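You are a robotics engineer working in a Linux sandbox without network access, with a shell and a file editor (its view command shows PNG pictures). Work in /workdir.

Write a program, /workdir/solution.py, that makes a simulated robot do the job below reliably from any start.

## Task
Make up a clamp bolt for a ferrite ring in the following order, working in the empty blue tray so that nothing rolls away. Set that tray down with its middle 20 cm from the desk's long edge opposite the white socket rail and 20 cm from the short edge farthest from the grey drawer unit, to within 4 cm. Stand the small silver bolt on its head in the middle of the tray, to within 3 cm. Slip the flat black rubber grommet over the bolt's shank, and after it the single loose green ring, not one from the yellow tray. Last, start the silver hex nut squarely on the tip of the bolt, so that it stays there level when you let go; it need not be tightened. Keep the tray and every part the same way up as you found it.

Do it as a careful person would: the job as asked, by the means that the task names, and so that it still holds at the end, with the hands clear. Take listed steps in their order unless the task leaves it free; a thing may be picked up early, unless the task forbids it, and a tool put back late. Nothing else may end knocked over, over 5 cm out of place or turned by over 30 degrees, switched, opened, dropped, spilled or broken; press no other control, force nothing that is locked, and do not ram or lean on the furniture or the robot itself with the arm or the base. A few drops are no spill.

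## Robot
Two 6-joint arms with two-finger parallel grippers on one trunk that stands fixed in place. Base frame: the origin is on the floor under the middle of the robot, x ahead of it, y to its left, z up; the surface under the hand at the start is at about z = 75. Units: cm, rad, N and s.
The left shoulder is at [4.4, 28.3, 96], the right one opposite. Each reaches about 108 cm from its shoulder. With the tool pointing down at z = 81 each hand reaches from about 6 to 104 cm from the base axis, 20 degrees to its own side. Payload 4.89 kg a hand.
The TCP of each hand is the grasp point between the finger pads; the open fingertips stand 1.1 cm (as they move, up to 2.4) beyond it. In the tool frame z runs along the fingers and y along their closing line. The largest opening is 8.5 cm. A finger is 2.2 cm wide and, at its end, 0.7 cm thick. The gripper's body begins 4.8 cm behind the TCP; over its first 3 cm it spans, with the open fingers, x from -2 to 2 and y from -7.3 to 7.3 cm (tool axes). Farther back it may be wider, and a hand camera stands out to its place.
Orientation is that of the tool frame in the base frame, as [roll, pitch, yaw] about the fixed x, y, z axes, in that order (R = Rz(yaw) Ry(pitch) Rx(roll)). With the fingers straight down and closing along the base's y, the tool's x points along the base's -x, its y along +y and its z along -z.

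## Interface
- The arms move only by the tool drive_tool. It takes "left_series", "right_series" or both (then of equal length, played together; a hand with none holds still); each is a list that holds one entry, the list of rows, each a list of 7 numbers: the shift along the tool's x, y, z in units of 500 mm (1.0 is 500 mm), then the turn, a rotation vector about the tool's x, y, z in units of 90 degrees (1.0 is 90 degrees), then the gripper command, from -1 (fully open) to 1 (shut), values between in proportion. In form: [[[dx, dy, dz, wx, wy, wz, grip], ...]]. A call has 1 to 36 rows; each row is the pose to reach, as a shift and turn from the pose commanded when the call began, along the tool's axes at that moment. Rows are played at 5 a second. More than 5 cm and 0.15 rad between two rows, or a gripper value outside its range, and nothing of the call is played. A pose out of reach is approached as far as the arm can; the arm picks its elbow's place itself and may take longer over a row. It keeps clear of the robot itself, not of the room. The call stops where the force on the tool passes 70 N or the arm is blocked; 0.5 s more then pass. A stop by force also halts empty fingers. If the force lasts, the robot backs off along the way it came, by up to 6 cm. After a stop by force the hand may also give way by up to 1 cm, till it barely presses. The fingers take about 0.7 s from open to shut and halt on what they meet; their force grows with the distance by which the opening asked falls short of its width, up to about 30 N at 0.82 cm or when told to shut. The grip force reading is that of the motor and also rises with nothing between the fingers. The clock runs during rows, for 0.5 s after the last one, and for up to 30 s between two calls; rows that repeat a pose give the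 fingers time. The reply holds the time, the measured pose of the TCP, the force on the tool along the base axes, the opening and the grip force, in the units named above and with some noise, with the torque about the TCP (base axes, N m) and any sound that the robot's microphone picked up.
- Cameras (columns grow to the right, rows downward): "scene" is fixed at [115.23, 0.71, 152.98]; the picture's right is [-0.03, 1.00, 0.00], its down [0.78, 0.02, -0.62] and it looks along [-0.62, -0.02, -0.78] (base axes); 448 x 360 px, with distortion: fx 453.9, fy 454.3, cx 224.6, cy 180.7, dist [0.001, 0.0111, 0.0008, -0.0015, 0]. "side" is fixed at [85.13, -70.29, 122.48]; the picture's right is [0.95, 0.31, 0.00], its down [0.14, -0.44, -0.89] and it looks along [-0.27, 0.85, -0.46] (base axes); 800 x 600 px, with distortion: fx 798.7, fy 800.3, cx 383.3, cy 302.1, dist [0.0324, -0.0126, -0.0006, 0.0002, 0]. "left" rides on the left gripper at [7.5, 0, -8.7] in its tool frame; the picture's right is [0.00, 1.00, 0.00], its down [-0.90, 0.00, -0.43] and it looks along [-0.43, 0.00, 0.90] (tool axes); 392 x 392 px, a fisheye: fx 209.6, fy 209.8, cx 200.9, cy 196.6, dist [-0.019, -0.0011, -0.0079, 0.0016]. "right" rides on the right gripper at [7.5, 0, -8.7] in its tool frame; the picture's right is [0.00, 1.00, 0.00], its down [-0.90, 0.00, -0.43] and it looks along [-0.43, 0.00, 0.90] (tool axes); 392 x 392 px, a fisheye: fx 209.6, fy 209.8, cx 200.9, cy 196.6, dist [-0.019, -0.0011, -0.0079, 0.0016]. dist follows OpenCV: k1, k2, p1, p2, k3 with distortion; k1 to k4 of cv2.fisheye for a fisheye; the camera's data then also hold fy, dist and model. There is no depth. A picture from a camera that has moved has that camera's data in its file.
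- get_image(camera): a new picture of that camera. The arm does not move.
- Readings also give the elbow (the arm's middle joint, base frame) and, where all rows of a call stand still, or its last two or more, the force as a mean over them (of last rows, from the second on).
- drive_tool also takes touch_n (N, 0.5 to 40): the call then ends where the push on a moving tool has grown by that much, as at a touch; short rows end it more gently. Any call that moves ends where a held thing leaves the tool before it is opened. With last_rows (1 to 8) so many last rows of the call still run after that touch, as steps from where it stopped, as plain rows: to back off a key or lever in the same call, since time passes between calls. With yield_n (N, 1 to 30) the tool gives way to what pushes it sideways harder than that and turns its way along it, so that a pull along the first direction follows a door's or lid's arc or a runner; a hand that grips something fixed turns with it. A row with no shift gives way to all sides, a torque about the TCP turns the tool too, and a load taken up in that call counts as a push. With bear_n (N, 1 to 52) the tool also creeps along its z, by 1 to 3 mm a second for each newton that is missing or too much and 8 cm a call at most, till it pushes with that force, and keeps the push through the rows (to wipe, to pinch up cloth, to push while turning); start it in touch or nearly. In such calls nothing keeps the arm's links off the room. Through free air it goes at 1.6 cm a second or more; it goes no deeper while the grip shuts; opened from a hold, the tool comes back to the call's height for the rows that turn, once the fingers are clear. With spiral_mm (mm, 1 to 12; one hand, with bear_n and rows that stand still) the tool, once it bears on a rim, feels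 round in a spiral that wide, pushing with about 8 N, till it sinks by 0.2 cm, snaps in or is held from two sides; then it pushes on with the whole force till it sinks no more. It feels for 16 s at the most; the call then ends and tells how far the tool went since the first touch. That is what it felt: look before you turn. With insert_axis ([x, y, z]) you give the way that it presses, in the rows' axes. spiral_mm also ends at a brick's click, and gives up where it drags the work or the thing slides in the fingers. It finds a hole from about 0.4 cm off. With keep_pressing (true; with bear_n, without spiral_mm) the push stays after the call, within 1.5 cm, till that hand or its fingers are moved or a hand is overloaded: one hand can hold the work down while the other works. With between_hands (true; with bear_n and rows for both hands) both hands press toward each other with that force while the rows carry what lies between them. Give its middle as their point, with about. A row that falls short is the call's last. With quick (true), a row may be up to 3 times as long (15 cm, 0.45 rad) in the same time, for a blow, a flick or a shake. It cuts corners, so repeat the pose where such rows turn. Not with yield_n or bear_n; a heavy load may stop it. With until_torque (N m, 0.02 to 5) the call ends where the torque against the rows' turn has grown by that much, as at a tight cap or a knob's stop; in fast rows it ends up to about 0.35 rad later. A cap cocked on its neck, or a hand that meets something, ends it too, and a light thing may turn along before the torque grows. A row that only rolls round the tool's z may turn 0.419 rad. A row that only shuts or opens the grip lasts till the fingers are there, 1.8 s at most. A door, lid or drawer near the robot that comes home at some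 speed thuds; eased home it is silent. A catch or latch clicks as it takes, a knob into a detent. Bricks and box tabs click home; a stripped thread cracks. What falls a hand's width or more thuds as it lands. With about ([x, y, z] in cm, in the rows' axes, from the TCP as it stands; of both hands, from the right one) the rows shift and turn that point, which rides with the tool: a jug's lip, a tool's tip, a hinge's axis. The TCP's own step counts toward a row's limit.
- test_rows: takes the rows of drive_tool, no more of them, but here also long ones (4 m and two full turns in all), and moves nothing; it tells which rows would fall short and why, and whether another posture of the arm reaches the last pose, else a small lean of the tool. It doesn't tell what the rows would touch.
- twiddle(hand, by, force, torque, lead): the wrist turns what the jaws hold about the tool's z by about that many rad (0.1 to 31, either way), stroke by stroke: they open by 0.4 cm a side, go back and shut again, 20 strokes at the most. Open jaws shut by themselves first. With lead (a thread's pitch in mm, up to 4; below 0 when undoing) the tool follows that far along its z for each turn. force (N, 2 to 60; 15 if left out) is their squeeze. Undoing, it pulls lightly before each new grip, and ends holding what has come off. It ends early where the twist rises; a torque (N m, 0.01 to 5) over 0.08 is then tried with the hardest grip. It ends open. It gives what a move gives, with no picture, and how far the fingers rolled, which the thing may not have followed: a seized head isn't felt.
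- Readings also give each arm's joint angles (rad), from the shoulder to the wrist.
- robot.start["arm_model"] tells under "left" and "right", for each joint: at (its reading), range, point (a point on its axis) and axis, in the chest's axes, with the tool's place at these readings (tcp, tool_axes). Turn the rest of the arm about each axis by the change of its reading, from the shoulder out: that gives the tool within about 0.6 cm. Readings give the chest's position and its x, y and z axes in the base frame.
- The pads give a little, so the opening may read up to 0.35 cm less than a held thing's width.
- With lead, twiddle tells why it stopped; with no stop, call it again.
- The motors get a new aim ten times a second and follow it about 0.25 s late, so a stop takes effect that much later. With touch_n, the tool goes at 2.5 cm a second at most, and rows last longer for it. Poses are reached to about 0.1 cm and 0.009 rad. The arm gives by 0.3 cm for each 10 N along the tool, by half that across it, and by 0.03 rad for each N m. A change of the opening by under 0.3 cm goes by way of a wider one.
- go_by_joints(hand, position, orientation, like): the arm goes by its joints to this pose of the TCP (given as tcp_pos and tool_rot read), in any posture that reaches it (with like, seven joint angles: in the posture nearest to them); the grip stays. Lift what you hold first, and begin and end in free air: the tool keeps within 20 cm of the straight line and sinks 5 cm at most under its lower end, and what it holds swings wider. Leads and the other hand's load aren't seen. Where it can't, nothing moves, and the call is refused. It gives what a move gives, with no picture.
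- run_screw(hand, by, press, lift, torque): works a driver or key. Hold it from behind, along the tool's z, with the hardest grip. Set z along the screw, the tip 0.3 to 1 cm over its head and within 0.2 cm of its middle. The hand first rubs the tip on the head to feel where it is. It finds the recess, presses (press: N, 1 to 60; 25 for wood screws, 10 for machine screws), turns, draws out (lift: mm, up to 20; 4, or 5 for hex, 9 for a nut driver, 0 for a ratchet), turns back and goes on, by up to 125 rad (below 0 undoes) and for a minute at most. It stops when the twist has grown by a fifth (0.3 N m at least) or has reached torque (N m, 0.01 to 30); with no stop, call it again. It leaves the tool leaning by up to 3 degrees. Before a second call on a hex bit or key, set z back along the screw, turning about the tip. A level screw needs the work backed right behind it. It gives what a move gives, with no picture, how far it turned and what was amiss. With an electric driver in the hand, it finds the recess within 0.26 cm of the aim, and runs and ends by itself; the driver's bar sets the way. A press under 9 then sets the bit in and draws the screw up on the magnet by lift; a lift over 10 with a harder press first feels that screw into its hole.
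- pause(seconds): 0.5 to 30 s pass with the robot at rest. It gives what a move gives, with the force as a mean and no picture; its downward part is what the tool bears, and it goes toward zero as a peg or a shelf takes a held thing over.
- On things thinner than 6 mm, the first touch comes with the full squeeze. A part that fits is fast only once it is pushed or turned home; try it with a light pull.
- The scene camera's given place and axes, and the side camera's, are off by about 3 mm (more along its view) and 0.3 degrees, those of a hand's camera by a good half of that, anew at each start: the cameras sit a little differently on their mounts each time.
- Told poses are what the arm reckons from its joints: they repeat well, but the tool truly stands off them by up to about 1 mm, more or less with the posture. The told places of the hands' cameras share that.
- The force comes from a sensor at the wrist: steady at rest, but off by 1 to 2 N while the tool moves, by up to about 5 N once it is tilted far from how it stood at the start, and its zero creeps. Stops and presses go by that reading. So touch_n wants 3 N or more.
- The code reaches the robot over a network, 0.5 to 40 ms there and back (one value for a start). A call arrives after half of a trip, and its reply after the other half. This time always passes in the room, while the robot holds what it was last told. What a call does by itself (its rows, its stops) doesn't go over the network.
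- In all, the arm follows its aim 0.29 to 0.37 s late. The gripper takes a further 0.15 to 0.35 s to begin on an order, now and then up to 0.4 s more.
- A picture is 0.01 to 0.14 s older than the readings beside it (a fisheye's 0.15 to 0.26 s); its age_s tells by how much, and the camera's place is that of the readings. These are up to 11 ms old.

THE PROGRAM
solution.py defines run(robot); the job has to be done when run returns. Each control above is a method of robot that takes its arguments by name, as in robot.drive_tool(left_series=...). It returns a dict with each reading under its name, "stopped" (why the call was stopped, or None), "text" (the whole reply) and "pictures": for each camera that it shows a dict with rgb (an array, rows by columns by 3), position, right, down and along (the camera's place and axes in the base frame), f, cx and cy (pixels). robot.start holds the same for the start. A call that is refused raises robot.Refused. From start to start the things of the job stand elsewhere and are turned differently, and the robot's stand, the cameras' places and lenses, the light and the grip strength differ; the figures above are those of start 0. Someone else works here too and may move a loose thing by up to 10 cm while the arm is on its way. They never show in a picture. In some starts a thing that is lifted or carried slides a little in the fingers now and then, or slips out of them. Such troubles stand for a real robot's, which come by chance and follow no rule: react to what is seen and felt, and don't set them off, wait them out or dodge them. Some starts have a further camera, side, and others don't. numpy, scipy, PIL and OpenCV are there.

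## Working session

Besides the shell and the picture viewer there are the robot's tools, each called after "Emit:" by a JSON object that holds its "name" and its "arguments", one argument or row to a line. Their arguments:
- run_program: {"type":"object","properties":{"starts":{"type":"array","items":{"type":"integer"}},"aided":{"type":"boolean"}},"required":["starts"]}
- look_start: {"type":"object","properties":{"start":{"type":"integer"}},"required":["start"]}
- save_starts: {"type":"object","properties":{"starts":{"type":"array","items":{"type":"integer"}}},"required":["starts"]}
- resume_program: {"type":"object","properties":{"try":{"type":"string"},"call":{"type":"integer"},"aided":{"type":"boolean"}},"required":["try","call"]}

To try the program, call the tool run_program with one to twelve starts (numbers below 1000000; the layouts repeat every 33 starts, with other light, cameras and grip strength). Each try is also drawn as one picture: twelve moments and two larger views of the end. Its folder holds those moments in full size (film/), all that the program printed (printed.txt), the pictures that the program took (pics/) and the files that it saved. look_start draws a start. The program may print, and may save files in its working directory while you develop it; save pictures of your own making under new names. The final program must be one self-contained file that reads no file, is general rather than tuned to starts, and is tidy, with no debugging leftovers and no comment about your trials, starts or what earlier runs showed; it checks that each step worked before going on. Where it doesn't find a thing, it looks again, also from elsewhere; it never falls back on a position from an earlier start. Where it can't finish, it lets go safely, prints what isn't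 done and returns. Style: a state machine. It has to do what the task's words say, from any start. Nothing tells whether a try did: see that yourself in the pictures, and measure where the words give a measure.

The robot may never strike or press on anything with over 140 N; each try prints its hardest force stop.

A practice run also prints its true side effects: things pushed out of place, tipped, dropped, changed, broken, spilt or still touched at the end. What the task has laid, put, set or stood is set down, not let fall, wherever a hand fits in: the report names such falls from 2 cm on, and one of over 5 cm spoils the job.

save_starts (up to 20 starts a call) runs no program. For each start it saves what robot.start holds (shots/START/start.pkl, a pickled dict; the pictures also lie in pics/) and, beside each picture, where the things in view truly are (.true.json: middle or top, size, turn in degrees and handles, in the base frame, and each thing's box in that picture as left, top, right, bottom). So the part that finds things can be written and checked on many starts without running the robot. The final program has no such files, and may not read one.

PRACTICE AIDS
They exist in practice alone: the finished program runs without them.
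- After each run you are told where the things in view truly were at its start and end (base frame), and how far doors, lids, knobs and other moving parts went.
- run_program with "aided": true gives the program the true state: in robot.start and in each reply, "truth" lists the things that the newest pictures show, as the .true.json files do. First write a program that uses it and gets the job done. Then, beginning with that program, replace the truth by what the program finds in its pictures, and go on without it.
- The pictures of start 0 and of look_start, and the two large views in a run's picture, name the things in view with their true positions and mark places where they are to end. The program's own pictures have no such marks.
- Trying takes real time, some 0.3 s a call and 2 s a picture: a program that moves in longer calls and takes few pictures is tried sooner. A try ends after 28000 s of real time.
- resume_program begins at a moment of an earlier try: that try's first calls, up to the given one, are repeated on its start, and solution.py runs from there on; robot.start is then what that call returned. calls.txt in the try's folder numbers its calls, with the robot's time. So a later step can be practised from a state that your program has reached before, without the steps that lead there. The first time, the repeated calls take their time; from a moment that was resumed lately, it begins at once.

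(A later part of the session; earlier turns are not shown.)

Emit:
{"name": "run_program", "arguments": {
  "starts": [1,2,3,5,6,7,8,9],
  "aided": true
}}

```text
start 1: the program ran to its end; ended at 533 s after 244 calls; force stops 0; side effects: none; picture: runs/018_start1/film.png
truly, at the start (base frame, cm): blue board tray middle [64.5, 6.8, 76.1], turned -112.0 degrees; M6 bolt middle [75.9, -14.3, 76.0], turned -100.0 degrees; blue board tray top [64.5, 6.8, 75.2], turned -112.0 degrees; rubber grommet middle [82.6, 0.1, 75.2], turned -77.0 degrees; green ferrite ring middle [84.7, -12.6, 75.5], turned 86.0 degrees; M6 nut middle [52.2, -19.4, 75.2], turned 152.0 degrees; gate transformer board middle [83.8, -44.4, 76.4], turned 40.0 degrees; transformer wire middle [85.6, -39.5, 75.3]; driver board middle [90.8, -35.0, 76.0], turned 47.0 degrees; red pulse box middle [89.5, -49.2, 76.1], turned 45.0 degrees; overcurrent sense lead middle [89.9, -52.6, 75.5]; feedback sense lead middle [89.8, -53.0, 75.5]; power bridge board middle [95.4, -40.6, 77.8], turned 45.0 degrees
truly, at the end (base frame, cm): blue board tray middle [63.1, -6.2, 76.1], turned 28.0 degrees; desk top top [120.2, 21.2, 75.0], turned -135.0 degrees; M6 bolt middle [62.8, -6.0, 76.2], turned -89.0 degrees; blue board tray top [63.1, -6.2, 75.2], turned 28.0 degrees; rubber grommet middle [62.8, -6.1, 75.9], turned -78.0 degrees; green ferrite ring middle [62.9, -6.0, 76.6], turned 97.0 degrees; M6 nut middle [62.8, -6.0, 77.5], turned 80.0 degrees
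truly, parts that move: bench supply voltage knob turns from 0 (shut) to 270 (open) degrees: 0 at the start, 0 to 0 on the way, 0 at the end; bench supply current limit knob turns from 0 (shut) to 270 (open) degrees: 135 at the start, 135 to 135 on the way, 135 at the end; bench supply power button slides from 0 (shut) to 2 (open) mm: -0 at the start, -0 to -0 on the way, -0 at the end; pulse rate knob turns from 0 (shut) to 270 (open) degrees: 0 at the start, 0 to 0 on the way, 0 at the end; yellow-ringed fibre plug's bayonet sleeve turns from 90 (shut) to 0 (open) degrees: 0 at the start, 0 to 0 on the way, 0 at the end
[115] ADD_GROMMET: the grommet did not come down onto its seat
b(62.8,-6.0,76.2) g(62.8,-6.1,75.9) n(62.8,-6.0,77.5) r(62.9,-6.0,76.6) t(63.1,-6.2,76.1) calls 244 pics 47 cpu 16

start 2: the program ran to its end; ended at 588 s after 260 calls; force stops 0; side effects: none; picture: runs/018_start2/film.png
truly, at the start (base frame, cm): blue board tray middle [86.8, 20.9, 76.1], turned 128.0 degrees; desk top top [123.7, 17.7, 75.0], turned -135.0 degrees; M6 bolt middle [61.1, -18.9, 76.0], turned 39.0 degrees; blue board tray top [86.8, 20.9, 75.2], turned 128.0 degrees; rubber grommet middle [86.0, -9.9, 75.2], turned 64.0 degrees; green ferrite ring middle [62.7, -31.6, 75.5], turned 21.0 degrees; M6 nut middle [85.7, -32.8, 75.2], turned -95.0 degrees; green plug middle [87.1, -38.9, 75.3], turned -98.0 degrees; gate transformer board middle [87.4, -47.9, 76.4], turned 40.0 degrees
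truly, at the end (base frame, cm): blue board tray middle [67.9, -11.3, 76.1], turned 158.0 degrees; desk top top [123.7, 17.7, 75.0], turned -135.0 degrees; M6 bolt middle [68.0, -11.5, 76.2], turned 20.0 degrees; blue board tray top [67.9, -11.3, 75.2], turned 158.0 degrees; rubber grommet middle [68.0, -11.5, 75.9], turned 27.0 degrees; green ferrite ring middle [67.9, -11.5, 76.6], turned 81.0 degrees; M6 nut middle [67.9, -11.5, 77.5], turned 10.0 degrees
truly, parts that move: bench supply voltage knob turns from 0 (shut) to 270 (open) degrees: 0 at the start, 0 to 0 on the way, 0 at the end; bench supply current limit knob turns from 0 (shut) to 270 (open) degrees: 135 at the start, 135 to 135 on the way, 135 at the end; kit tester function knob turns from 0 (shut) to 270 (open) degrees: 0 at the start, 0 to 0 on the way, 0 at the end; bench supply power button slides from 0 (shut) to 2 (open) mm: -0 at the start, -0 to -0 on the way, -0 at the end; pulse width knob turns from 0 (shut) to 270 (open) degrees: 0 at the start, 0 to 0 on the way, 0 at the end; pulse rate knob turns from 0 (shut) to 270 (open) degrees: 0 at the start, 0 to 0 on the way, 0 at the end
[107] ADD_GROMMET: the grommet did not come down onto its seat
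b(68.0,-11.5,76.2) g(68.0,-11.5,75.9) n(67.9,-11.5,77.5) r(67.9,-11.5,76.6) t(67.9,-11.3,76.1) calls 260 pics 57 cpu 20

start 3: the program ran to its end; ended at 1168 s after 552 calls; force stops 0; side effects: none; picture: runs/018_start3/film.png
truly, at the start (base frame, cm): blue board tray middle [73.8, 25.6, 76.1], turned -147.0 degrees; desk top top [113.1, 21.2, 75.0], turned -135.0 degrees; M6 bolt middle [80.5, 17.7, 76.0], turned 76.0 degrees; blue board tray top [73.8, 25.6, 75.2], turned -147.0 degrees; rubber grommet middle [76.7, -6.4, 75.2], turned 35.0 degrees; green ferrite ring middle [83.0, -26.7, 75.5], turned 134.0 degrees; M6 nut middle [72.4, -5.7, 75.2], turned 28.0 degrees; green plug middle [76.5, -35.4, 75.3], turned -98.0 degrees; transformer wire middle [78.5, -39.5, 75.3]; transformer wire middle [78.8, -39.5, 75.3]; driver board middle [83.8, -35.0, 76.0], turned 47.0 degrees; gate transformer board middle [76.8, -44.4, 76.4], turned 40.0 degrees; 4A gate lead plug middle [88.0, -31.8, 75.3], turned -155.0 degrees; 3A gate lead plug middle [89.3, -32.3, 75.3], turned -178.0 degrees; power bridge board middle [88.3, -40.6, 77.8], turned 45.0 degrees; 2A gate lead plug middle [90.9, -31.1, 75.3], turned 7.0 degrees
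truly, at the end (base frame, cm): blue board tray middle [57.2, -7.8, 76.1], turned 143.0 degrees; desk top top [113.1, 21.2, 75.0], turned -135.0 degrees; M6 bolt middle [57.3, -7.6, 76.2], turned 51.0 degrees; blue board tray top [57.2, -7.8, 75.2], turned 143.0 degrees; rubber grommet middle [56.3, -6.9, 75.7], turned -146.0 degrees; green ferrite ring middle [83.0, -26.7, 75.5], turned 134.0 degrees; M6 nut middle [72.4, -5.7, 75.2], turned 28.0 degrees; gate transformer board middle [76.8, -44.4, 76.4], turned 40.0 degrees; green plug middle [76.5, -35.4, 75.3], turned -98.0 degrees; transformer wire middle [78.5, -39.5, 75.3]; transformer wire middle [78.8, -39.5, 75.3]; red pulse box middle [82.5, -49.2, 76.1], turned 45.0 degrees; feedback sense lead middle [82.7, -53.0, 75.5]; overcurrent sense lead middle [82.8, -52.6, 75.5]; driver dust cap middle [81.2, -37.3, 75.8], turned -43.0 degrees
truly, parts that move: bench supply voltage knob turns from 0 (shut) to 270 (open) degrees: 0 at the start, 0 to 0 on the way, 0 at the end; bench supply current limit knob turns from 0 (shut) to 270 (open) degrees: 135 at the start, 135 to 135 on the way, 135 at the end; kit tester function knob turns from 0 (shut) to 270 (open) degrees: 0 at the start, 0 to 0 on the way, 0 at the end; bench supply power button slides from 0 (shut) to 2 (open) mm: -0 at the start, -0 to -0 on the way, -0 at the end; pulse rate knob turns from 0 (shut) to 270 (open) degrees: 0 at the start, 0 to 0 on the way, 0 at the end; yellow-ringed fibre plug's bayonet sleeve turns from 90 (shut) to 0 (open) degrees: 0 at the start, 0 to 0 on the way, 0 at the end; pulse width knob turns from 0 (shut) to 270 (open) degrees: 0 at the start, 0 to 0 on the way, 0 at the end; kit tester power button slides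 from 0 (shut) to 2 (open) mm: -0 at the start, -0 to -0 on the way, -0 at the end
[117] ADD_GROMMET: the grommet did not come down onto its seat
SLIDE [162 366s] SLIDE grommet [0.57 0.98 3.18] tilt 17 w 1.0
[162] ADD_GROMMET: the load slipped out of the fingers
[249] ADD_GROMMET: the grommet is nowhere to be seen
[348] ADD_GROMMET: the grommet is nowhere to be seen
[447] ADD_GROMMET: the grommet is nowhere to be seen
[543] ADD_GROMMET: the grommet is nowhere to be seen
[552] Not done: grommet, ring, nut
b(57.3,-7.6,76.2) g(56.3,-6.9,75.7,T17) n(72.4,-5.7,75.2) r(83.0,-26.7,75.5) t(57.2,-7.8,76.1) calls 552 pics 209 cpu 78

start 5: the program ran to its end; ended at 820 s after 380 calls; force stops 0; side effects: none; picture: runs/018_start5/film.png
truly, at the start (base frame, cm): blue board tray middle [60.2, 8.6, 76.1], turned 125.0 degrees; desk top top [120.2, 21.2, 75.0], turned -135.0 degrees; M6 bolt middle [76.6, -20.9, 76.0], turned -93.0 degrees; blue board tray top [60.2, 8.6, 75.2], turned 125.0 degrees; rubber grommet middle [92.8, 24.9, 75.2], turned 77.0 degrees; green ferrite ring middle [89.0, -0.9, 75.5], turned 124.0 degrees; M6 nut middle [69.7, -33.4, 75.2], turned -73.0 degrees; gate transformer board middle [83.8, -44.4, 76.4], turned 40.0 degrees; blue plug middle [83.3, -48.8, 76.0], turned -131.0 degrees; green plug middle [83.6, -35.4, 75.3], turned -98.0 degrees; yellow plug middle [83.4, -48.9, 75.3], turned 48.0 degrees; transformer wire middle [85.6, -39.5, 75.3]; transformer wire middle [85.9, -39.5, 75.3]; pulse rate knob middle [86.5, -49.9, 76.2], turned to 0.0 degrees (shut 0.0, open 270.0); driver dust cap middle [88.3, -37.3, 75.8], turned -43.0 degrees; pulse width knob middle [87.6, -51.0, 76.2], turned to 0.0 degrees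 (shut 0.0, open 270.0)
truly, at the end (base frame, cm): blue board tray middle [63.5, -6.8, 76.1], turned 155.0 degrees; desk top top [120.2, 21.2, 75.0], turned -135.0 degrees; M6 bolt middle [63.6, -6.7, 76.2], turned -74.0 degrees; blue board tray top [63.5, -6.8, 75.2], turned 155.0 degrees; rubber grommet middle [63.6, -6.7, 75.9], turned -26.0 degrees; green ferrite ring middle [63.5, -6.7, 76.6], turned -146.0 degrees; M6 nut middle [63.6, -6.7, 77.5], turned 20.0 degrees; blue plug middle [83.3, -48.8, 76.0], turned -131.0 degrees; yellow plug middle [83.4, -48.9, 75.3], turned 48.0 degrees
truly, parts that move: pulse rate knob turns from 0 (shut) to 270 (open) degrees: 0 at the start, 0 to 0 on the way, 0 at the end; pulse width knob turns from 0 (shut) to 270 (open) degrees: 0 at the start, 0 to 0 on the way, 0 at the end; bench supply voltage knob turns from 0 (shut) to 270 (open) degrees: 0 at the start, 0 to 0 on the way, 0 at the end; bench supply current limit knob turns from 0 (shut) to 270 (open) degrees: 135 at the start, 135 to 135 on the way, 135 at the end; bench supply power button slides from 0 (shut) to 2 (open) mm: -0 at the start, -0 to -0 on the way, -0 at the end; kit tester function knob turns from 0 (shut) to 270 (open) degrees: 0 at the start, 0 to 0 on the way, 0 at the end; yellow-ringed fibre plug's bayonet sleeve turns from 90 (shut) to 0 (open) degrees: 0 at the start, 0 to 0 on the way, 0 at the end
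[102] ADD_GROMMET: the fingers did not get down beside the grommet
SLIDE [125 266s] SLIDE grommet [-6.19  8.49  3.15] tilt 0 w 0.99
[125] ADD_GROMMET: the load slipped out of the fingers
SLIDE [126 268s] SLIDE grommet [-0.    0.21  0.23] tilt 0 w 2.01
[168] ADD_GROMMET: the fingers did not get down beside the grommet
SLIDE [191 408s] SLIDE grommet [-5.05  9.31  3.4 ] tilt 180 w 0.99
[191] ADD_GROMMET: the load slipped out of the fingers
b(63.6,-6.7,76.2) g(63.6,-6.7,75.9,T180) n(63.6,-6.7,77.5) r(63.5,-6.7,76.6) t(63.5,-6.8,76.1) calls 380 pics 97 cpu 34

start 6: the program ran to its end; ended at 891 s after 427 calls; force stops 0; side effects: none; picture: runs/018_start6/film.png
truly, at the start (base frame, cm): blue board tray middle [82.7, 27.3, 76.1], turned -107.0 degrees; desk top top [123.7, 24.8, 75.0], turned -135.0 degrees; M6 bolt middle [89.4, -15.5, 76.0], turned 82.0 degrees; blue board tray top [82.7, 27.3, 75.2], turned -107.0 degrees; rubber grommet middle [92.7, 11.1, 75.2], turned -79.0 degrees; green ferrite ring middle [88.7, -24.2, 75.5], turned -84.0 degrees; M6 nut middle [95.4, -17.4, 75.2], turned 47.0 degrees; green plug middle [87.1, -31.9, 75.3], turned -98.0 degrees; gate transformer board middle [87.4, -40.8, 76.4], turned 40.0 degrees; blue plug middle [86.8, -45.3, 76.0], turned -131.0 degrees; transformer wire middle [89.1, -36.0, 75.3]; transformer wire middle [89.4, -35.9, 75.3]; driver dust cap middle [91.8, -33.8, 75.8], turned -43.0 degrees; pulse rate knob middle [90.0, -46.3, 76.2], turned to 0.0 degrees (shut 0.0, open 270.0); driver board middle [94.4, -31.5, 76.0], turned 47.0 degrees; pulse width knob middle [91.1, -47.5, 76.2], turned to 0.0 degrees (shut 0.0, open 270.0)
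truly, at the end (base frame, cm): blue board tray middle [66.0, -3.5, 76.1], turned 133.0 degrees; desk top top [123.7, 24.8, 75.0], turned -135.0 degrees; M6 bolt middle [65.9, -3.3, 76.2], turned 84.0 degrees; blue board tray top [66.0, -3.5, 75.2], turned 133.0 degrees; rubber grommet middle [66.0, 0.9, 75.5], turned -71.0 degrees; green ferrite ring middle [88.7, -24.2, 75.5], turned -84.0 degrees; M6 nut middle [95.4, -17.4, 75.2], turned 47.0 degrees
truly, parts that move: pulse rate knob turns from 0 (shut) to 270 (open) degrees: 0 at the start, 0 to 0 on the way, 0 at the end; pulse width knob turns from 0 (shut) to 270 (open) degrees: 0 at the start, 0 to 0 on the way, 0 at the end; bench supply voltage knob turns from 0 (shut) to 270 (open) degrees: 0 at the start, 0 to 0 on the way, 0 at the end; bench supply current limit knob turns from 0 (shut) to 270 (open) degrees: 135 at the start, 135 to 135 on the way, 135 at the end; bench supply power button slides from 0 (shut) to 2 (open) mm: -0 at the start, -0 to -0 on the way, -0 at the end; kit tester function knob turns from 0 (shut) to 270 (open) degrees: 0 at the start, 0 to 0 on the way, 0 at the end; yellow-ringed fibre plug's bayonet sleeve turns from 90 (shut) to 0 (open) degrees: 0 at the start, 0 to 0 on the way, 0 at the end
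[110] ADD_GROMMET: the grommet is no longer where it was
[190] ADD_GROMMET: the grommet is nowhere to be seen
[264] ADD_GROMMET: the grommet is nowhere to be seen
[340] ADD_GROMMET: the grommet is nowhere to be seen
[418] ADD_GROMMET: the grommet is nowhere to be seen
[427] Not done: grommet, ring, nut
b(65.9,-3.3,76.2) g(66.0,0.9,75.5) n(95.4,-17.4,75.2) r(88.7,-24.2,75.5) t(66.0,-3.5,76.1) calls 427 pics 155 cpu 60

start 7: the program ran to its end; ended at 619 s after 266 calls; force stops 0; side effects: none; picture: runs/018_start7/film.png
truly, at the start (base frame, cm): blue board tray middle [70.5, 14.9, 76.1], turned -160.0 degrees; M6 bolt middle [94.7, 5.9, 76.0], turned 149.0 degrees; blue board tray top [70.5, 14.9, 75.2], turned -160.0 degrees; rubber grommet middle [97.0, -10.5, 75.2], turned 1.0 degrees; green ferrite ring middle [75.9, 1.1, 75.5], turned 23.0 degrees; M6 nut middle [71.0, -20.4, 75.2], turned 38.0 degrees; brass spacer middle [82.1, -11.2, 75.5], turned -135.0 degrees; green plug middle [83.6, -35.4, 75.3], turned -98.0 degrees; transformer wire middle [85.6, -39.5, 75.3]; transformer wire middle [85.9, -39.5, 75.3]; driver dust cap middle [88.3, -37.3, 75.8], turned -43.0 degrees; gate transformer board middle [83.8, -44.4, 76.4], turned 40.0 degrees; driver board middle [90.8, -35.0, 76.0], turned 47.0 degrees; blue plug middle [83.3, -48.8, 76.0], turned -131.0 degrees; 4A gate lead plug middle [95.1, -31.8, 75.3], turned -155.0 degrees; pulse rate knob middle [86.5, -49.9, 76.2], turned to 0.0 degrees (shut 0.0, open 270.0)
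truly, at the end (base frame, cm): blue board tray middle [63.9, -7.4, 76.1], turned 140.0 degrees; desk top top [120.2, 21.2, 75.0], turned -135.0 degrees; M6 bolt middle [63.4, -7.2, 76.2], turned 139.0 degrees; blue board tray top [63.9, -7.4, 75.2], turned 140.0 degrees; rubber grommet middle [63.3, -7.2, 75.9], turned 125.0 degrees; green ferrite ring middle [63.4, -7.2, 76.6], turned 23.0 degrees; M6 nut middle [63.3, -7.2, 77.5], turned 140.0 degrees; blue plug middle [83.3, -48.8, 76.0], turned -131.0 degrees
truly, parts that move: pulse rate knob turns from 0 (shut) to 270 (open) degrees: 0 at the start, 0 to 0 on the way, 0 at the end; bench supply current limit knob turns from 0 (shut) to 270 (open) degrees: 135 at the start, 135 to 135 on the way, 135 at the end; bench supply voltage knob turns from 0 (shut) to 270 (open) degrees: 0 at the start, 0 to 0 on the way, 0 at the end; bench supply power button slides from 0 (shut) to 2 (open) mm: -0 at the start, -0 to -0 on the way, -0 at the end; yellow-ringed fibre plug's bayonet sleeve turns from 90 (shut) to 0 (open) degrees: 0 at the start, 0 to 0 on the way, 0 at the end; pulse width knob turns from 0 (shut) to 270 (open) degrees: 0 at the start, 0 to 0 on the way, 0 at the end
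[141] ADD_GROMMET: the grommet did not come down onto its seat
b(63.4,-7.2,76.2) g(63.3,-7.2,75.9) n(63.3,-7.2,77.5) r(63.4,-7.2,76.6) t(63.9,-7.4,76.1) calls 266 pics 54 cpu 18

start 8: the program ran to its end; ended at 1382 s after 619 calls; force stops 0; side effects: none; picture: runs/018_start8/film.png
truly, at the start (base frame, cm): blue board tray middle [71.4, 14.3, 76.1], turned -158.0 degrees; desk top top [116.7, 17.7, 75.0], turned -135.0 degrees; M6 bolt middle [98.4, 14.2, 76.0], turned -89.0 degrees; blue board tray top [71.4, 14.3, 75.2], turned -158.0 degrees; rubber grommet middle [94.0, 4.7, 75.2], turned -32.0 degrees; green ferrite ring middle [66.8, -21.6, 75.5], turned 4.0 degrees; M6 nut middle [88.4, -8.2, 75.2], turned -145.0 degrees; green plug middle [80.0, -38.9, 75.3], turned -98.0 degrees; transformer wire middle [82.1, -43.1, 75.3]; transformer wire middle [82.3, -43.0, 75.3]; driver dust cap middle [84.7, -40.8, 75.8], turned -43.0 degrees; gate transformer board middle [80.3, -47.9, 76.4], turned 40.0 degrees; driver board middle [87.3, -38.5, 76.0], turned 47.0 degrees; brass spacer middle [89.5, -3.8, 75.5], turned -135.0 degrees; supply lead plug middle [94.4, -0.4, 75.3], turned -135.0 degrees; blue plug middle [79.7, -52.4, 76.0], turned -131.0 degrees
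truly, at the end (base frame, cm): blue board tray middle [60.2, -11.0, 76.1], turned 123.0 degrees; desk top top [116.7, 17.7, 75.0], turned -135.0 degrees; M6 bolt middle [59.8, -10.3, 76.2], turned -109.0 degrees; blue board tray top [60.2, -11.0, 75.2], turned 123.0 degrees; rubber grommet middle [59.8, -10.3, 75.9], turned 68.0 degrees; green ferrite ring middle [59.9, -10.3, 76.6], turned 5.0 degrees; M6 nut middle [59.8, -10.3, 77.5], turned 140.0 degrees; gate transformer board middle [80.3, -47.9, 76.4], turned 40.0 degrees; green plug middle [80.0, -38.9, 75.3], turned -98.0 degrees; transformer wire middle [82.1, -43.1, 75.3]; transformer wire middle [82.3, -43.0, 75.3]
truly, parts that move: bench supply voltage knob turns from 0 (shut) to 270 (open) degrees: 0 at the start, 0 to 0 on the way, 0 at the end; bench supply current limit knob turns from 0 (shut) to 270 (open) degrees: 135 at the start, 135 to 135 on the way, 135 at the end; bench supply power button slides from 0 (shut) to 2 (open) mm: -0 at the start, -0 to -0 on the way, -0 at the end; kit tester function knob turns from 0 (shut) to 270 (open) degrees: 0 at the start, 0 to 0 on the way, 0 at the end; pulse rate knob turns from 0 (shut) to 270 (open) degrees: 0 at the start, 0 to 0 on the way, 0 at the end; yellow-ringed fibre plug's bayonet sleeve turns from 90 (shut) to 0 (open) degrees: 0 at the start, 0 to 0 on the way, 0 at the end; pulse width knob turns from 0 (shut) to 270 (open) degrees: 0 at the start, 0 to 0 on the way, 0 at the end; tone generator pitch knob turns from 0 (shut) to 270 (open) degrees: 0 at the start, 0 to 0 on the way, 0 at the end
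[138] STAND_BOLT: the bolt is nowhere to be seen
[239] STAND_BOLT: the bolt is nowhere to be seen
[340] STAND_BOLT: the bolt is nowhere to be seen
[444] STAND_BOLT: the bolt is nowhere to be seen
b(59.8,-10.3,76.2) g(59.8,-10.3,75.9) n(59.8,-10.3,77.5) r(59.9,-10.3,76.6) t(60.2,-11.0,76.1) calls 619 pics 203 cpu 79

start 9: the program ran to its end; ended at 1047 s after 529 calls; force stops 0; side effects: bolt tipped; picture: runs/018_start9/film.png
truly, at the start (base frame, cm): blue board tray middle [65.1, 2.9, 76.1], turned -176.0 degrees; desk top top [113.1, 21.2, 75.0], turned -135.0 degrees; M6 bolt middle [72.9, -17.2, 76.0], turned -139.0 degrees; blue board tray top [65.1, 2.9, 75.2], turned -176.0 degrees; rubber grommet middle [92.8, -12.2, 75.2], turned -36.0 degrees; green ferrite ring middle [92.2, -18.1, 75.5], turned -119.0 degrees; M6 nut middle [61.4, -24.0, 75.2], turned 86.0 degrees; gate transformer board middle [76.8, -44.4, 76.4], turned 40.0 degrees; green plug middle [76.5, -35.4, 75.3], turned -98.0 degrees; transformer wire middle [78.5, -39.5, 75.3]; transformer wire middle [78.8, -39.5, 75.3]; red pulse box middle [82.5, -49.2, 76.1], turned 45.0 degrees; driver board middle [83.8, -35.0, 76.0], turned 47.0 degrees; overcurrent sense lead middle [82.8, -52.6, 75.5]; feedback sense lead middle [82.7, -53.0, 75.5]; power bridge board middle [88.3, -40.6, 77.8], turned 45.0 degrees
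truly, at the end (base frame, cm): blue board tray middle [56.5, -7.5, 76.1], turned 164.0 degrees; desk top top [113.1, 21.2, 75.0], turned -135.0 degrees; M6 bolt middle [55.7, -9.9, 75.7], turned 152.0 degrees; blue board tray top [56.5, -7.5, 75.2], turned 164.0 degrees; rubber grommet middle [92.8, -12.2, 75.2], turned -36.0 degrees; green ferrite ring middle [92.2, -18.1, 75.5], turned -119.0 degrees; M6 nut middle [61.4, -24.0, 75.2], turned 86.0 degrees; blue plug middle [76.2, -48.8, 76.0], turned -131.0 degrees; gate transformer board middle [76.8, -44.4, 76.4], turned 40.0 degrees; pulse rate knob middle [79.4, -49.9, 76.2], turned to 0.0 degrees (shut 0.0, open 270.0); green plug middle [76.5, -35.4, 75.3], turned -98.0 degrees; transformer wire middle [78.5, -39.5, 75.3]; transformer wire middle [78.8, -39.5, 75.3]; red pulse box middle [82.5, -49.2, 76.1], turned 45.0 degrees; feedback sense lead middle [82.7, -53.0, 75.5]; overcurrent sense lead middle [82.8, -52.6, 75.5]
truly, parts that move: bench supply voltage knob turns from 0 (shut) to 270 (open) degrees: 0 at the start, 0 to 0 on the way, 0 at the end; bench supply current limit knob turns from 0 (shut) to 270 (open) degrees: 135 at the start, 135 to 135 on the way, 135 at the end; bench supply power button slides from 0 (shut) to 2 (open) mm: -0 at the start, -0 to -0 on the way, -0 at the end; kit tester function knob turns from 0 (shut) to 270 (open) degrees: 0 at the start, 0 to 0 on the way, 0 at the end; yellow-ringed fibre plug's bayonet sleeve turns from 90 (shut) to 0 (open) degrees: 0 at the start, 0 to 0 on the way, 0 at the end; pulse rate knob turns from 0 (shut) to 270 (open) degrees: 0 at the start, 0 to 0 on the way, 0 at the end; pulse width knob turns from 0 (shut) to 270 (open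) degrees: 0 at the start, 0 to 0 on the way, 0 at the end; tone generator pitch knob turns from 0 (shut) to 270 (open) degrees: 0 at the start, 0 to 0 on the way, 0 at the end
[40] SET_TRAY: the tray is no longer where it was
SLIDE [74 146s] SLIDE bolt [ 1.34 -1.94  2.35] tilt 97 w 0.0
[74] STAND_BOLT: the load slipped out of the fingers
[171] STAND_BOLT: the bolt is nowhere to be seen
[259] STAND_BOLT: the bolt is nowhere to be seen
[347] STAND_BOLT: the bolt is nowhere to be seen
[438] STAND_BOLT: the bolt is nowhere to be seen
[524] STAND_BOLT: the bolt is nowhere to be seen
[529] Not done: bolt, grommet, ring, nut
b(55.7,-9.9,75.7,T97) g(92.8,-12.2,75.2) n(61.4,-24.0,75.2) r(92.2,-18.1,75.5) t(56.5,-7.5,76.1) calls 529 pics 219 cpu 88
```

```bash
cd /workdir; cat build.sh; wc -l src/*.py; cat src/a_head.py src/b_view.py src/c_spots.py
```

```text
#!/bin/sh
cd /workdir
if [ "$1" = final ]; then cat src/*.py > solution.py; else cat src/*.py dev/rec.py $2 > solution.py; fi
python -m py_compile solution.py && wc -l solution.py
   77 src/a_head.py
   52 src/b_view.py
   51 src/c_spots.py
  184 src/d_match.py
   75 src/e_big.py
  174 src/f_arm.py
  457 src/g_job.py
 1070 total
"""Make up a clamp bolt in the blue tray: tray, bolt, grommet, ferrite ring, nut.

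Things are found with the hand cameras by fitting their known shapes to the pictures.
Lengths are in cm and angles in rad, in the robot's base frame.
"""
from collections import Counter
from dataclasses import dataclass, replace
from enum import Enum, auto
from itertools import product

import cv2
import numpy as np
from numpy.lib.stride_tricks import sliding_window_view
from scipy.optimize import least_squares
from scipy.spatial.transform import Rotation

DESK_Z = 75.0
DESK_SIZE = np.array([80.0, 160.0])
TRAY_GOAL = np.array([20.0, 20.0])  # from the desk's corner away from the rail and the drawers
TRAY_HALF = np.array([7.5, 5.5])
TRAY_HEIGHT = 2.2
TRAY_SKIN = 0.2
TRAY_FLOOR = DESK_Z + TRAY_SKIN

FULL_OPENING = 8.5
FINGER_HALF = 1.1
FINGER_THICK = 1.3  # at the height of the tray's rim
CARRY = 3.0  # this far above the desk a load clears the tray's rim and the bolt

# Each kind of thing as upright prisms: (sides or 0 if round, half width, hole radius, foot, top).
SHAPES = {
    "bolt": ((6, 0.5, 0.0, 0.0, 0.4), (0, 0.3, 0.0, 0.4, 2.0)),
    "grommet": ((0, 0.8, 0.41, 0.0, 0.5),),
    "ring": ((0, 1.13, 0.73, 0.0, 1.0),),
    "nut": ((6, 0.5, 0.26, 0.0, 0.5),),
    "spacer": ((6, 0.4, 0.18, 0.0, 1.0),),
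}
COLOURS = {"bolt": "silver", "grommet": "black", "ring": "green", "nut": "silver"}
# How each is gripped: (width between the pads, height of the fingertips above its foot).
GRIPS = {"tray": (0.2, 0.8), "bolt": (0.58, 0.6), "grommet": (1.56, 0.12), "ring": (2.35, 0.3), "nut": (1.0, 0.12)}
# The turns of the hand, in degrees, at which a part is gripped one after the other to centre it.
GRIP_TURNS = {"bolt": (0, 90), "grommet": (0, 90), "ring": (0,), "nut": (0, 60, 120)}
# The finished stack from the bottom up, with the height of each foot above the tray's floor.
SEATS = {"bolt": 0.0, "grommet": 0.4, "ring": 0.9, "nut": 2.0}


class Setback(Exception):
    """A step did not work."""


def wrap(angle, period=2 * np.pi):
    return (angle + period / 2) % period - period / 2


def unit(angle):
    return np.array([np.cos(angle), np.sin(angle)])


def turned(xy, angle):
    c, s = unit(angle)
    return np.asarray(xy) @ np.array([[c, s], [-s, c]])


def at(xy, z):
    xy = np.asarray(xy, float)
    return np.concatenate([xy, np.full(xy.shape[:-1] + (1,), z)], -1)


def apart(a, b):
    return float(np.linalg.norm(np.subtract(a, b)))


def fingertip(opening):
    """How far the fingers reach beyond the TCP."""
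    return np.interp(opening, [2.3, 3.5, 5.0, FULL_OPENING], [2.42, 2.32, 2.11, 1.1])


class View:
    """One picture of a hand camera, with the pose and the opening of that hand."""

    def __init__(self, picture, tcp, axes, opening, bias=(0.0, 0.0, 0.0)):
        self.rgb = np.ascontiguousarray(picture["rgb"], np.uint8)
        self.eye = np.array(picture["position"], float) - axes @ bias
        u, _, vt = np.linalg.svd(np.array([picture[k] for k in ("right", "down", "along")], float))
        self.frame = u @ vt
        self.focal = np.array([picture["f"], picture.get("fy", picture["f"])])
        self.centre = np.array([picture["cx"], picture["cy"]])
        self.lens = np.append(np.array(picture.get("dist", np.zeros(4)))[3::-1], 1.0)
        self.tcp, self.axes, self.opening = tcp, axes, opening

    def project(self, points):
        q = (points - self.eye) @ self.frame.T
        r = np.hypot(q[..., 0], q[..., 1]) + 1e-9
        angle = np.minimum(np.arctan2(r, q[..., 2]), 1.5)
        return q[..., :2] * (angle * np.polyval(self.lens, angle**2) / r)[..., None] * self.focal + self.centre

    def rays(self, pixels):
        m = (pixels - self.centre) / self.focal
        r = np.hypot(m[..., 0], m[..., 1]) + 1e-9
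        angle = r
        for _ in range(5):
            angle = r / np.polyval(self.lens, angle**2)
        return np.concatenate([m * (np.sin(angle) / r)[..., None], np.cos(angle)[..., None]], -1) @ self.frame

    def ground(self, pixels, z):
        """Where the rays of these pixels meet the level z."""
        rays = self.rays(pixels)
        return self.eye[:2] + rays[..., :2] / rays[..., 2:] * (z - self.eye[2])

    def shows(self, points):
        """Whether these points are in the picture and not behind the gripper."""
        uv = self.project(points)
        size = np.array(self.rgb.shape[1::-1])
        inside = np.all((uv > 1) & (uv < size - 2), -1)
        inside &= np.linalg.norm(uv - self.centre, axis=-1) < 0.54 * size[0]
        eye, d = (self.eye - self.tcp) @ self.axes, (points - self.eye) @ self.axes
        per_x = d[..., 1:] / np.maximum(-d[..., :1], 1e-6)
        front, back, body = (eye[1:] + per_x * (eye[0] - x) for x in (FINGER_HALF, -FINGER_HALF, 2.0))
        past_tips = (front[..., 1] > fingertip(self.opening) + 0.5) | (d[..., 0] >= 0)
        between = (np.abs(back[..., 0]) < self.opening / 2) & (body[..., 1] > -3.3)
        return inside & (past_tips | between)

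    def from_above(self, low, high, z, cell):
        """The level z between two corners, as an image indexed by [x, y]: (colours, seen, places)."""
        xy = np.stack(np.meshgrid(*(np.arange(a, b, cell) for a, b in zip(low, high)), indexing="ij"), -1)
        uv = self.project(at(xy, z)).astype(np.float32)
        return cv2.remap(self.rgb, uv, None, cv2.INTER_LINEAR), self.shows(at(xy, z)), xy


def blur(image, sigma):
    return cv2.GaussianBlur(np.asarray(image, np.float32), (0, 0), sigma)


@dataclass(frozen=True)
class Spot:
    """Something small that stands out in one picture."""

    xy: np.ndarray
    colour: str
    weight: float  # 1 for a clear spot with nothing around it


def find_spots(view, on_desk):
    """The spots in a picture, and all places in it that are not plain ground."""
    cell, span = 0.15, 1.1 * (view.eye[2] - DESK_Z) + 4
    rgb, seen, xy = view.from_above(view.eye[:2] - span, view.eye[:2] + span, DESK_Z + 0.4, cell)
    desk = seen & on_desk(xy) & (np.linalg.norm(xy - view.eye[:2], axis=-1) < span)
    if desk.sum() < 2000:
        return [], np.zeros((0, 2))
    rgb[~seen] = np.median(rgb[desk], 0)
    colour, ground = blur(rgb, 0.8) + 20, np.float32(cv2.medianBlur(rgb, 31)) + 20
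    contrast = np.log(colour / ground)
    usual = contrast[desk]
    for _ in range(3):
        whiten = np.linalg.inv(np.linalg.cholesky(np.cov(usual.T) + 2e-5 * np.eye(3))).T
        usual = usual[((usual @ whiten) ** 2).sum(-1) < 12]
    odd = np.float32(((contrast @ whiten) ** 2).sum(-1) * seen)
    energy = np.sqrt(blur(odd, 0.25 / cell))
    r = np.hypot(*np.mgrid[-22:23, -22:23]) * cell
    collar = np.float32((r > 2.0) & (r < 3.3))
    seen = cv2.erode(np.uint8(seen), np.ones((7, 7), np.uint8)) > 0
    crowding = cv2.filter2D(np.float32(seen & (energy > 4)), -1, collar) / (cv2.filter2D(np.float32(seen), -1, collar) + 1)
    spots = []
    for i, j in np.argwhere((energy == cv2.dilate(energy, np.uint8(r < 2.0))) & (energy > 3.5) & desk & seen):
        near = np.linalg.norm(xy - xy[i, j], axis=-1) < 2.0
        share = np.maximum(odd[near] - 0.3 * energy[i, j] ** 2, 0)
        share /= share.sum()
        red, green, blue = tint = share @ colour[near]
        if green > 1.06 * max(red, blue):
            name = "green"
        elif tint.mean() < 0.62 * ground[i, j].mean():
            name = "black"
        else:
            name = "silver" if max(red / blue, blue / red) < 1.1 * ground[i, j, 0] / ground[i, j, 2] else "other"
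        middle = np.round(share @ np.argwhere(near)).astype(int)
        weight = min(energy[i, j] / 8, 1) * np.exp(-crowding[tuple(middle)] / 0.15)
        spots.append(Spot(share @ xy[near], name, float(weight)))
    return spots, xy[desk & seen & (energy > 6)]
```

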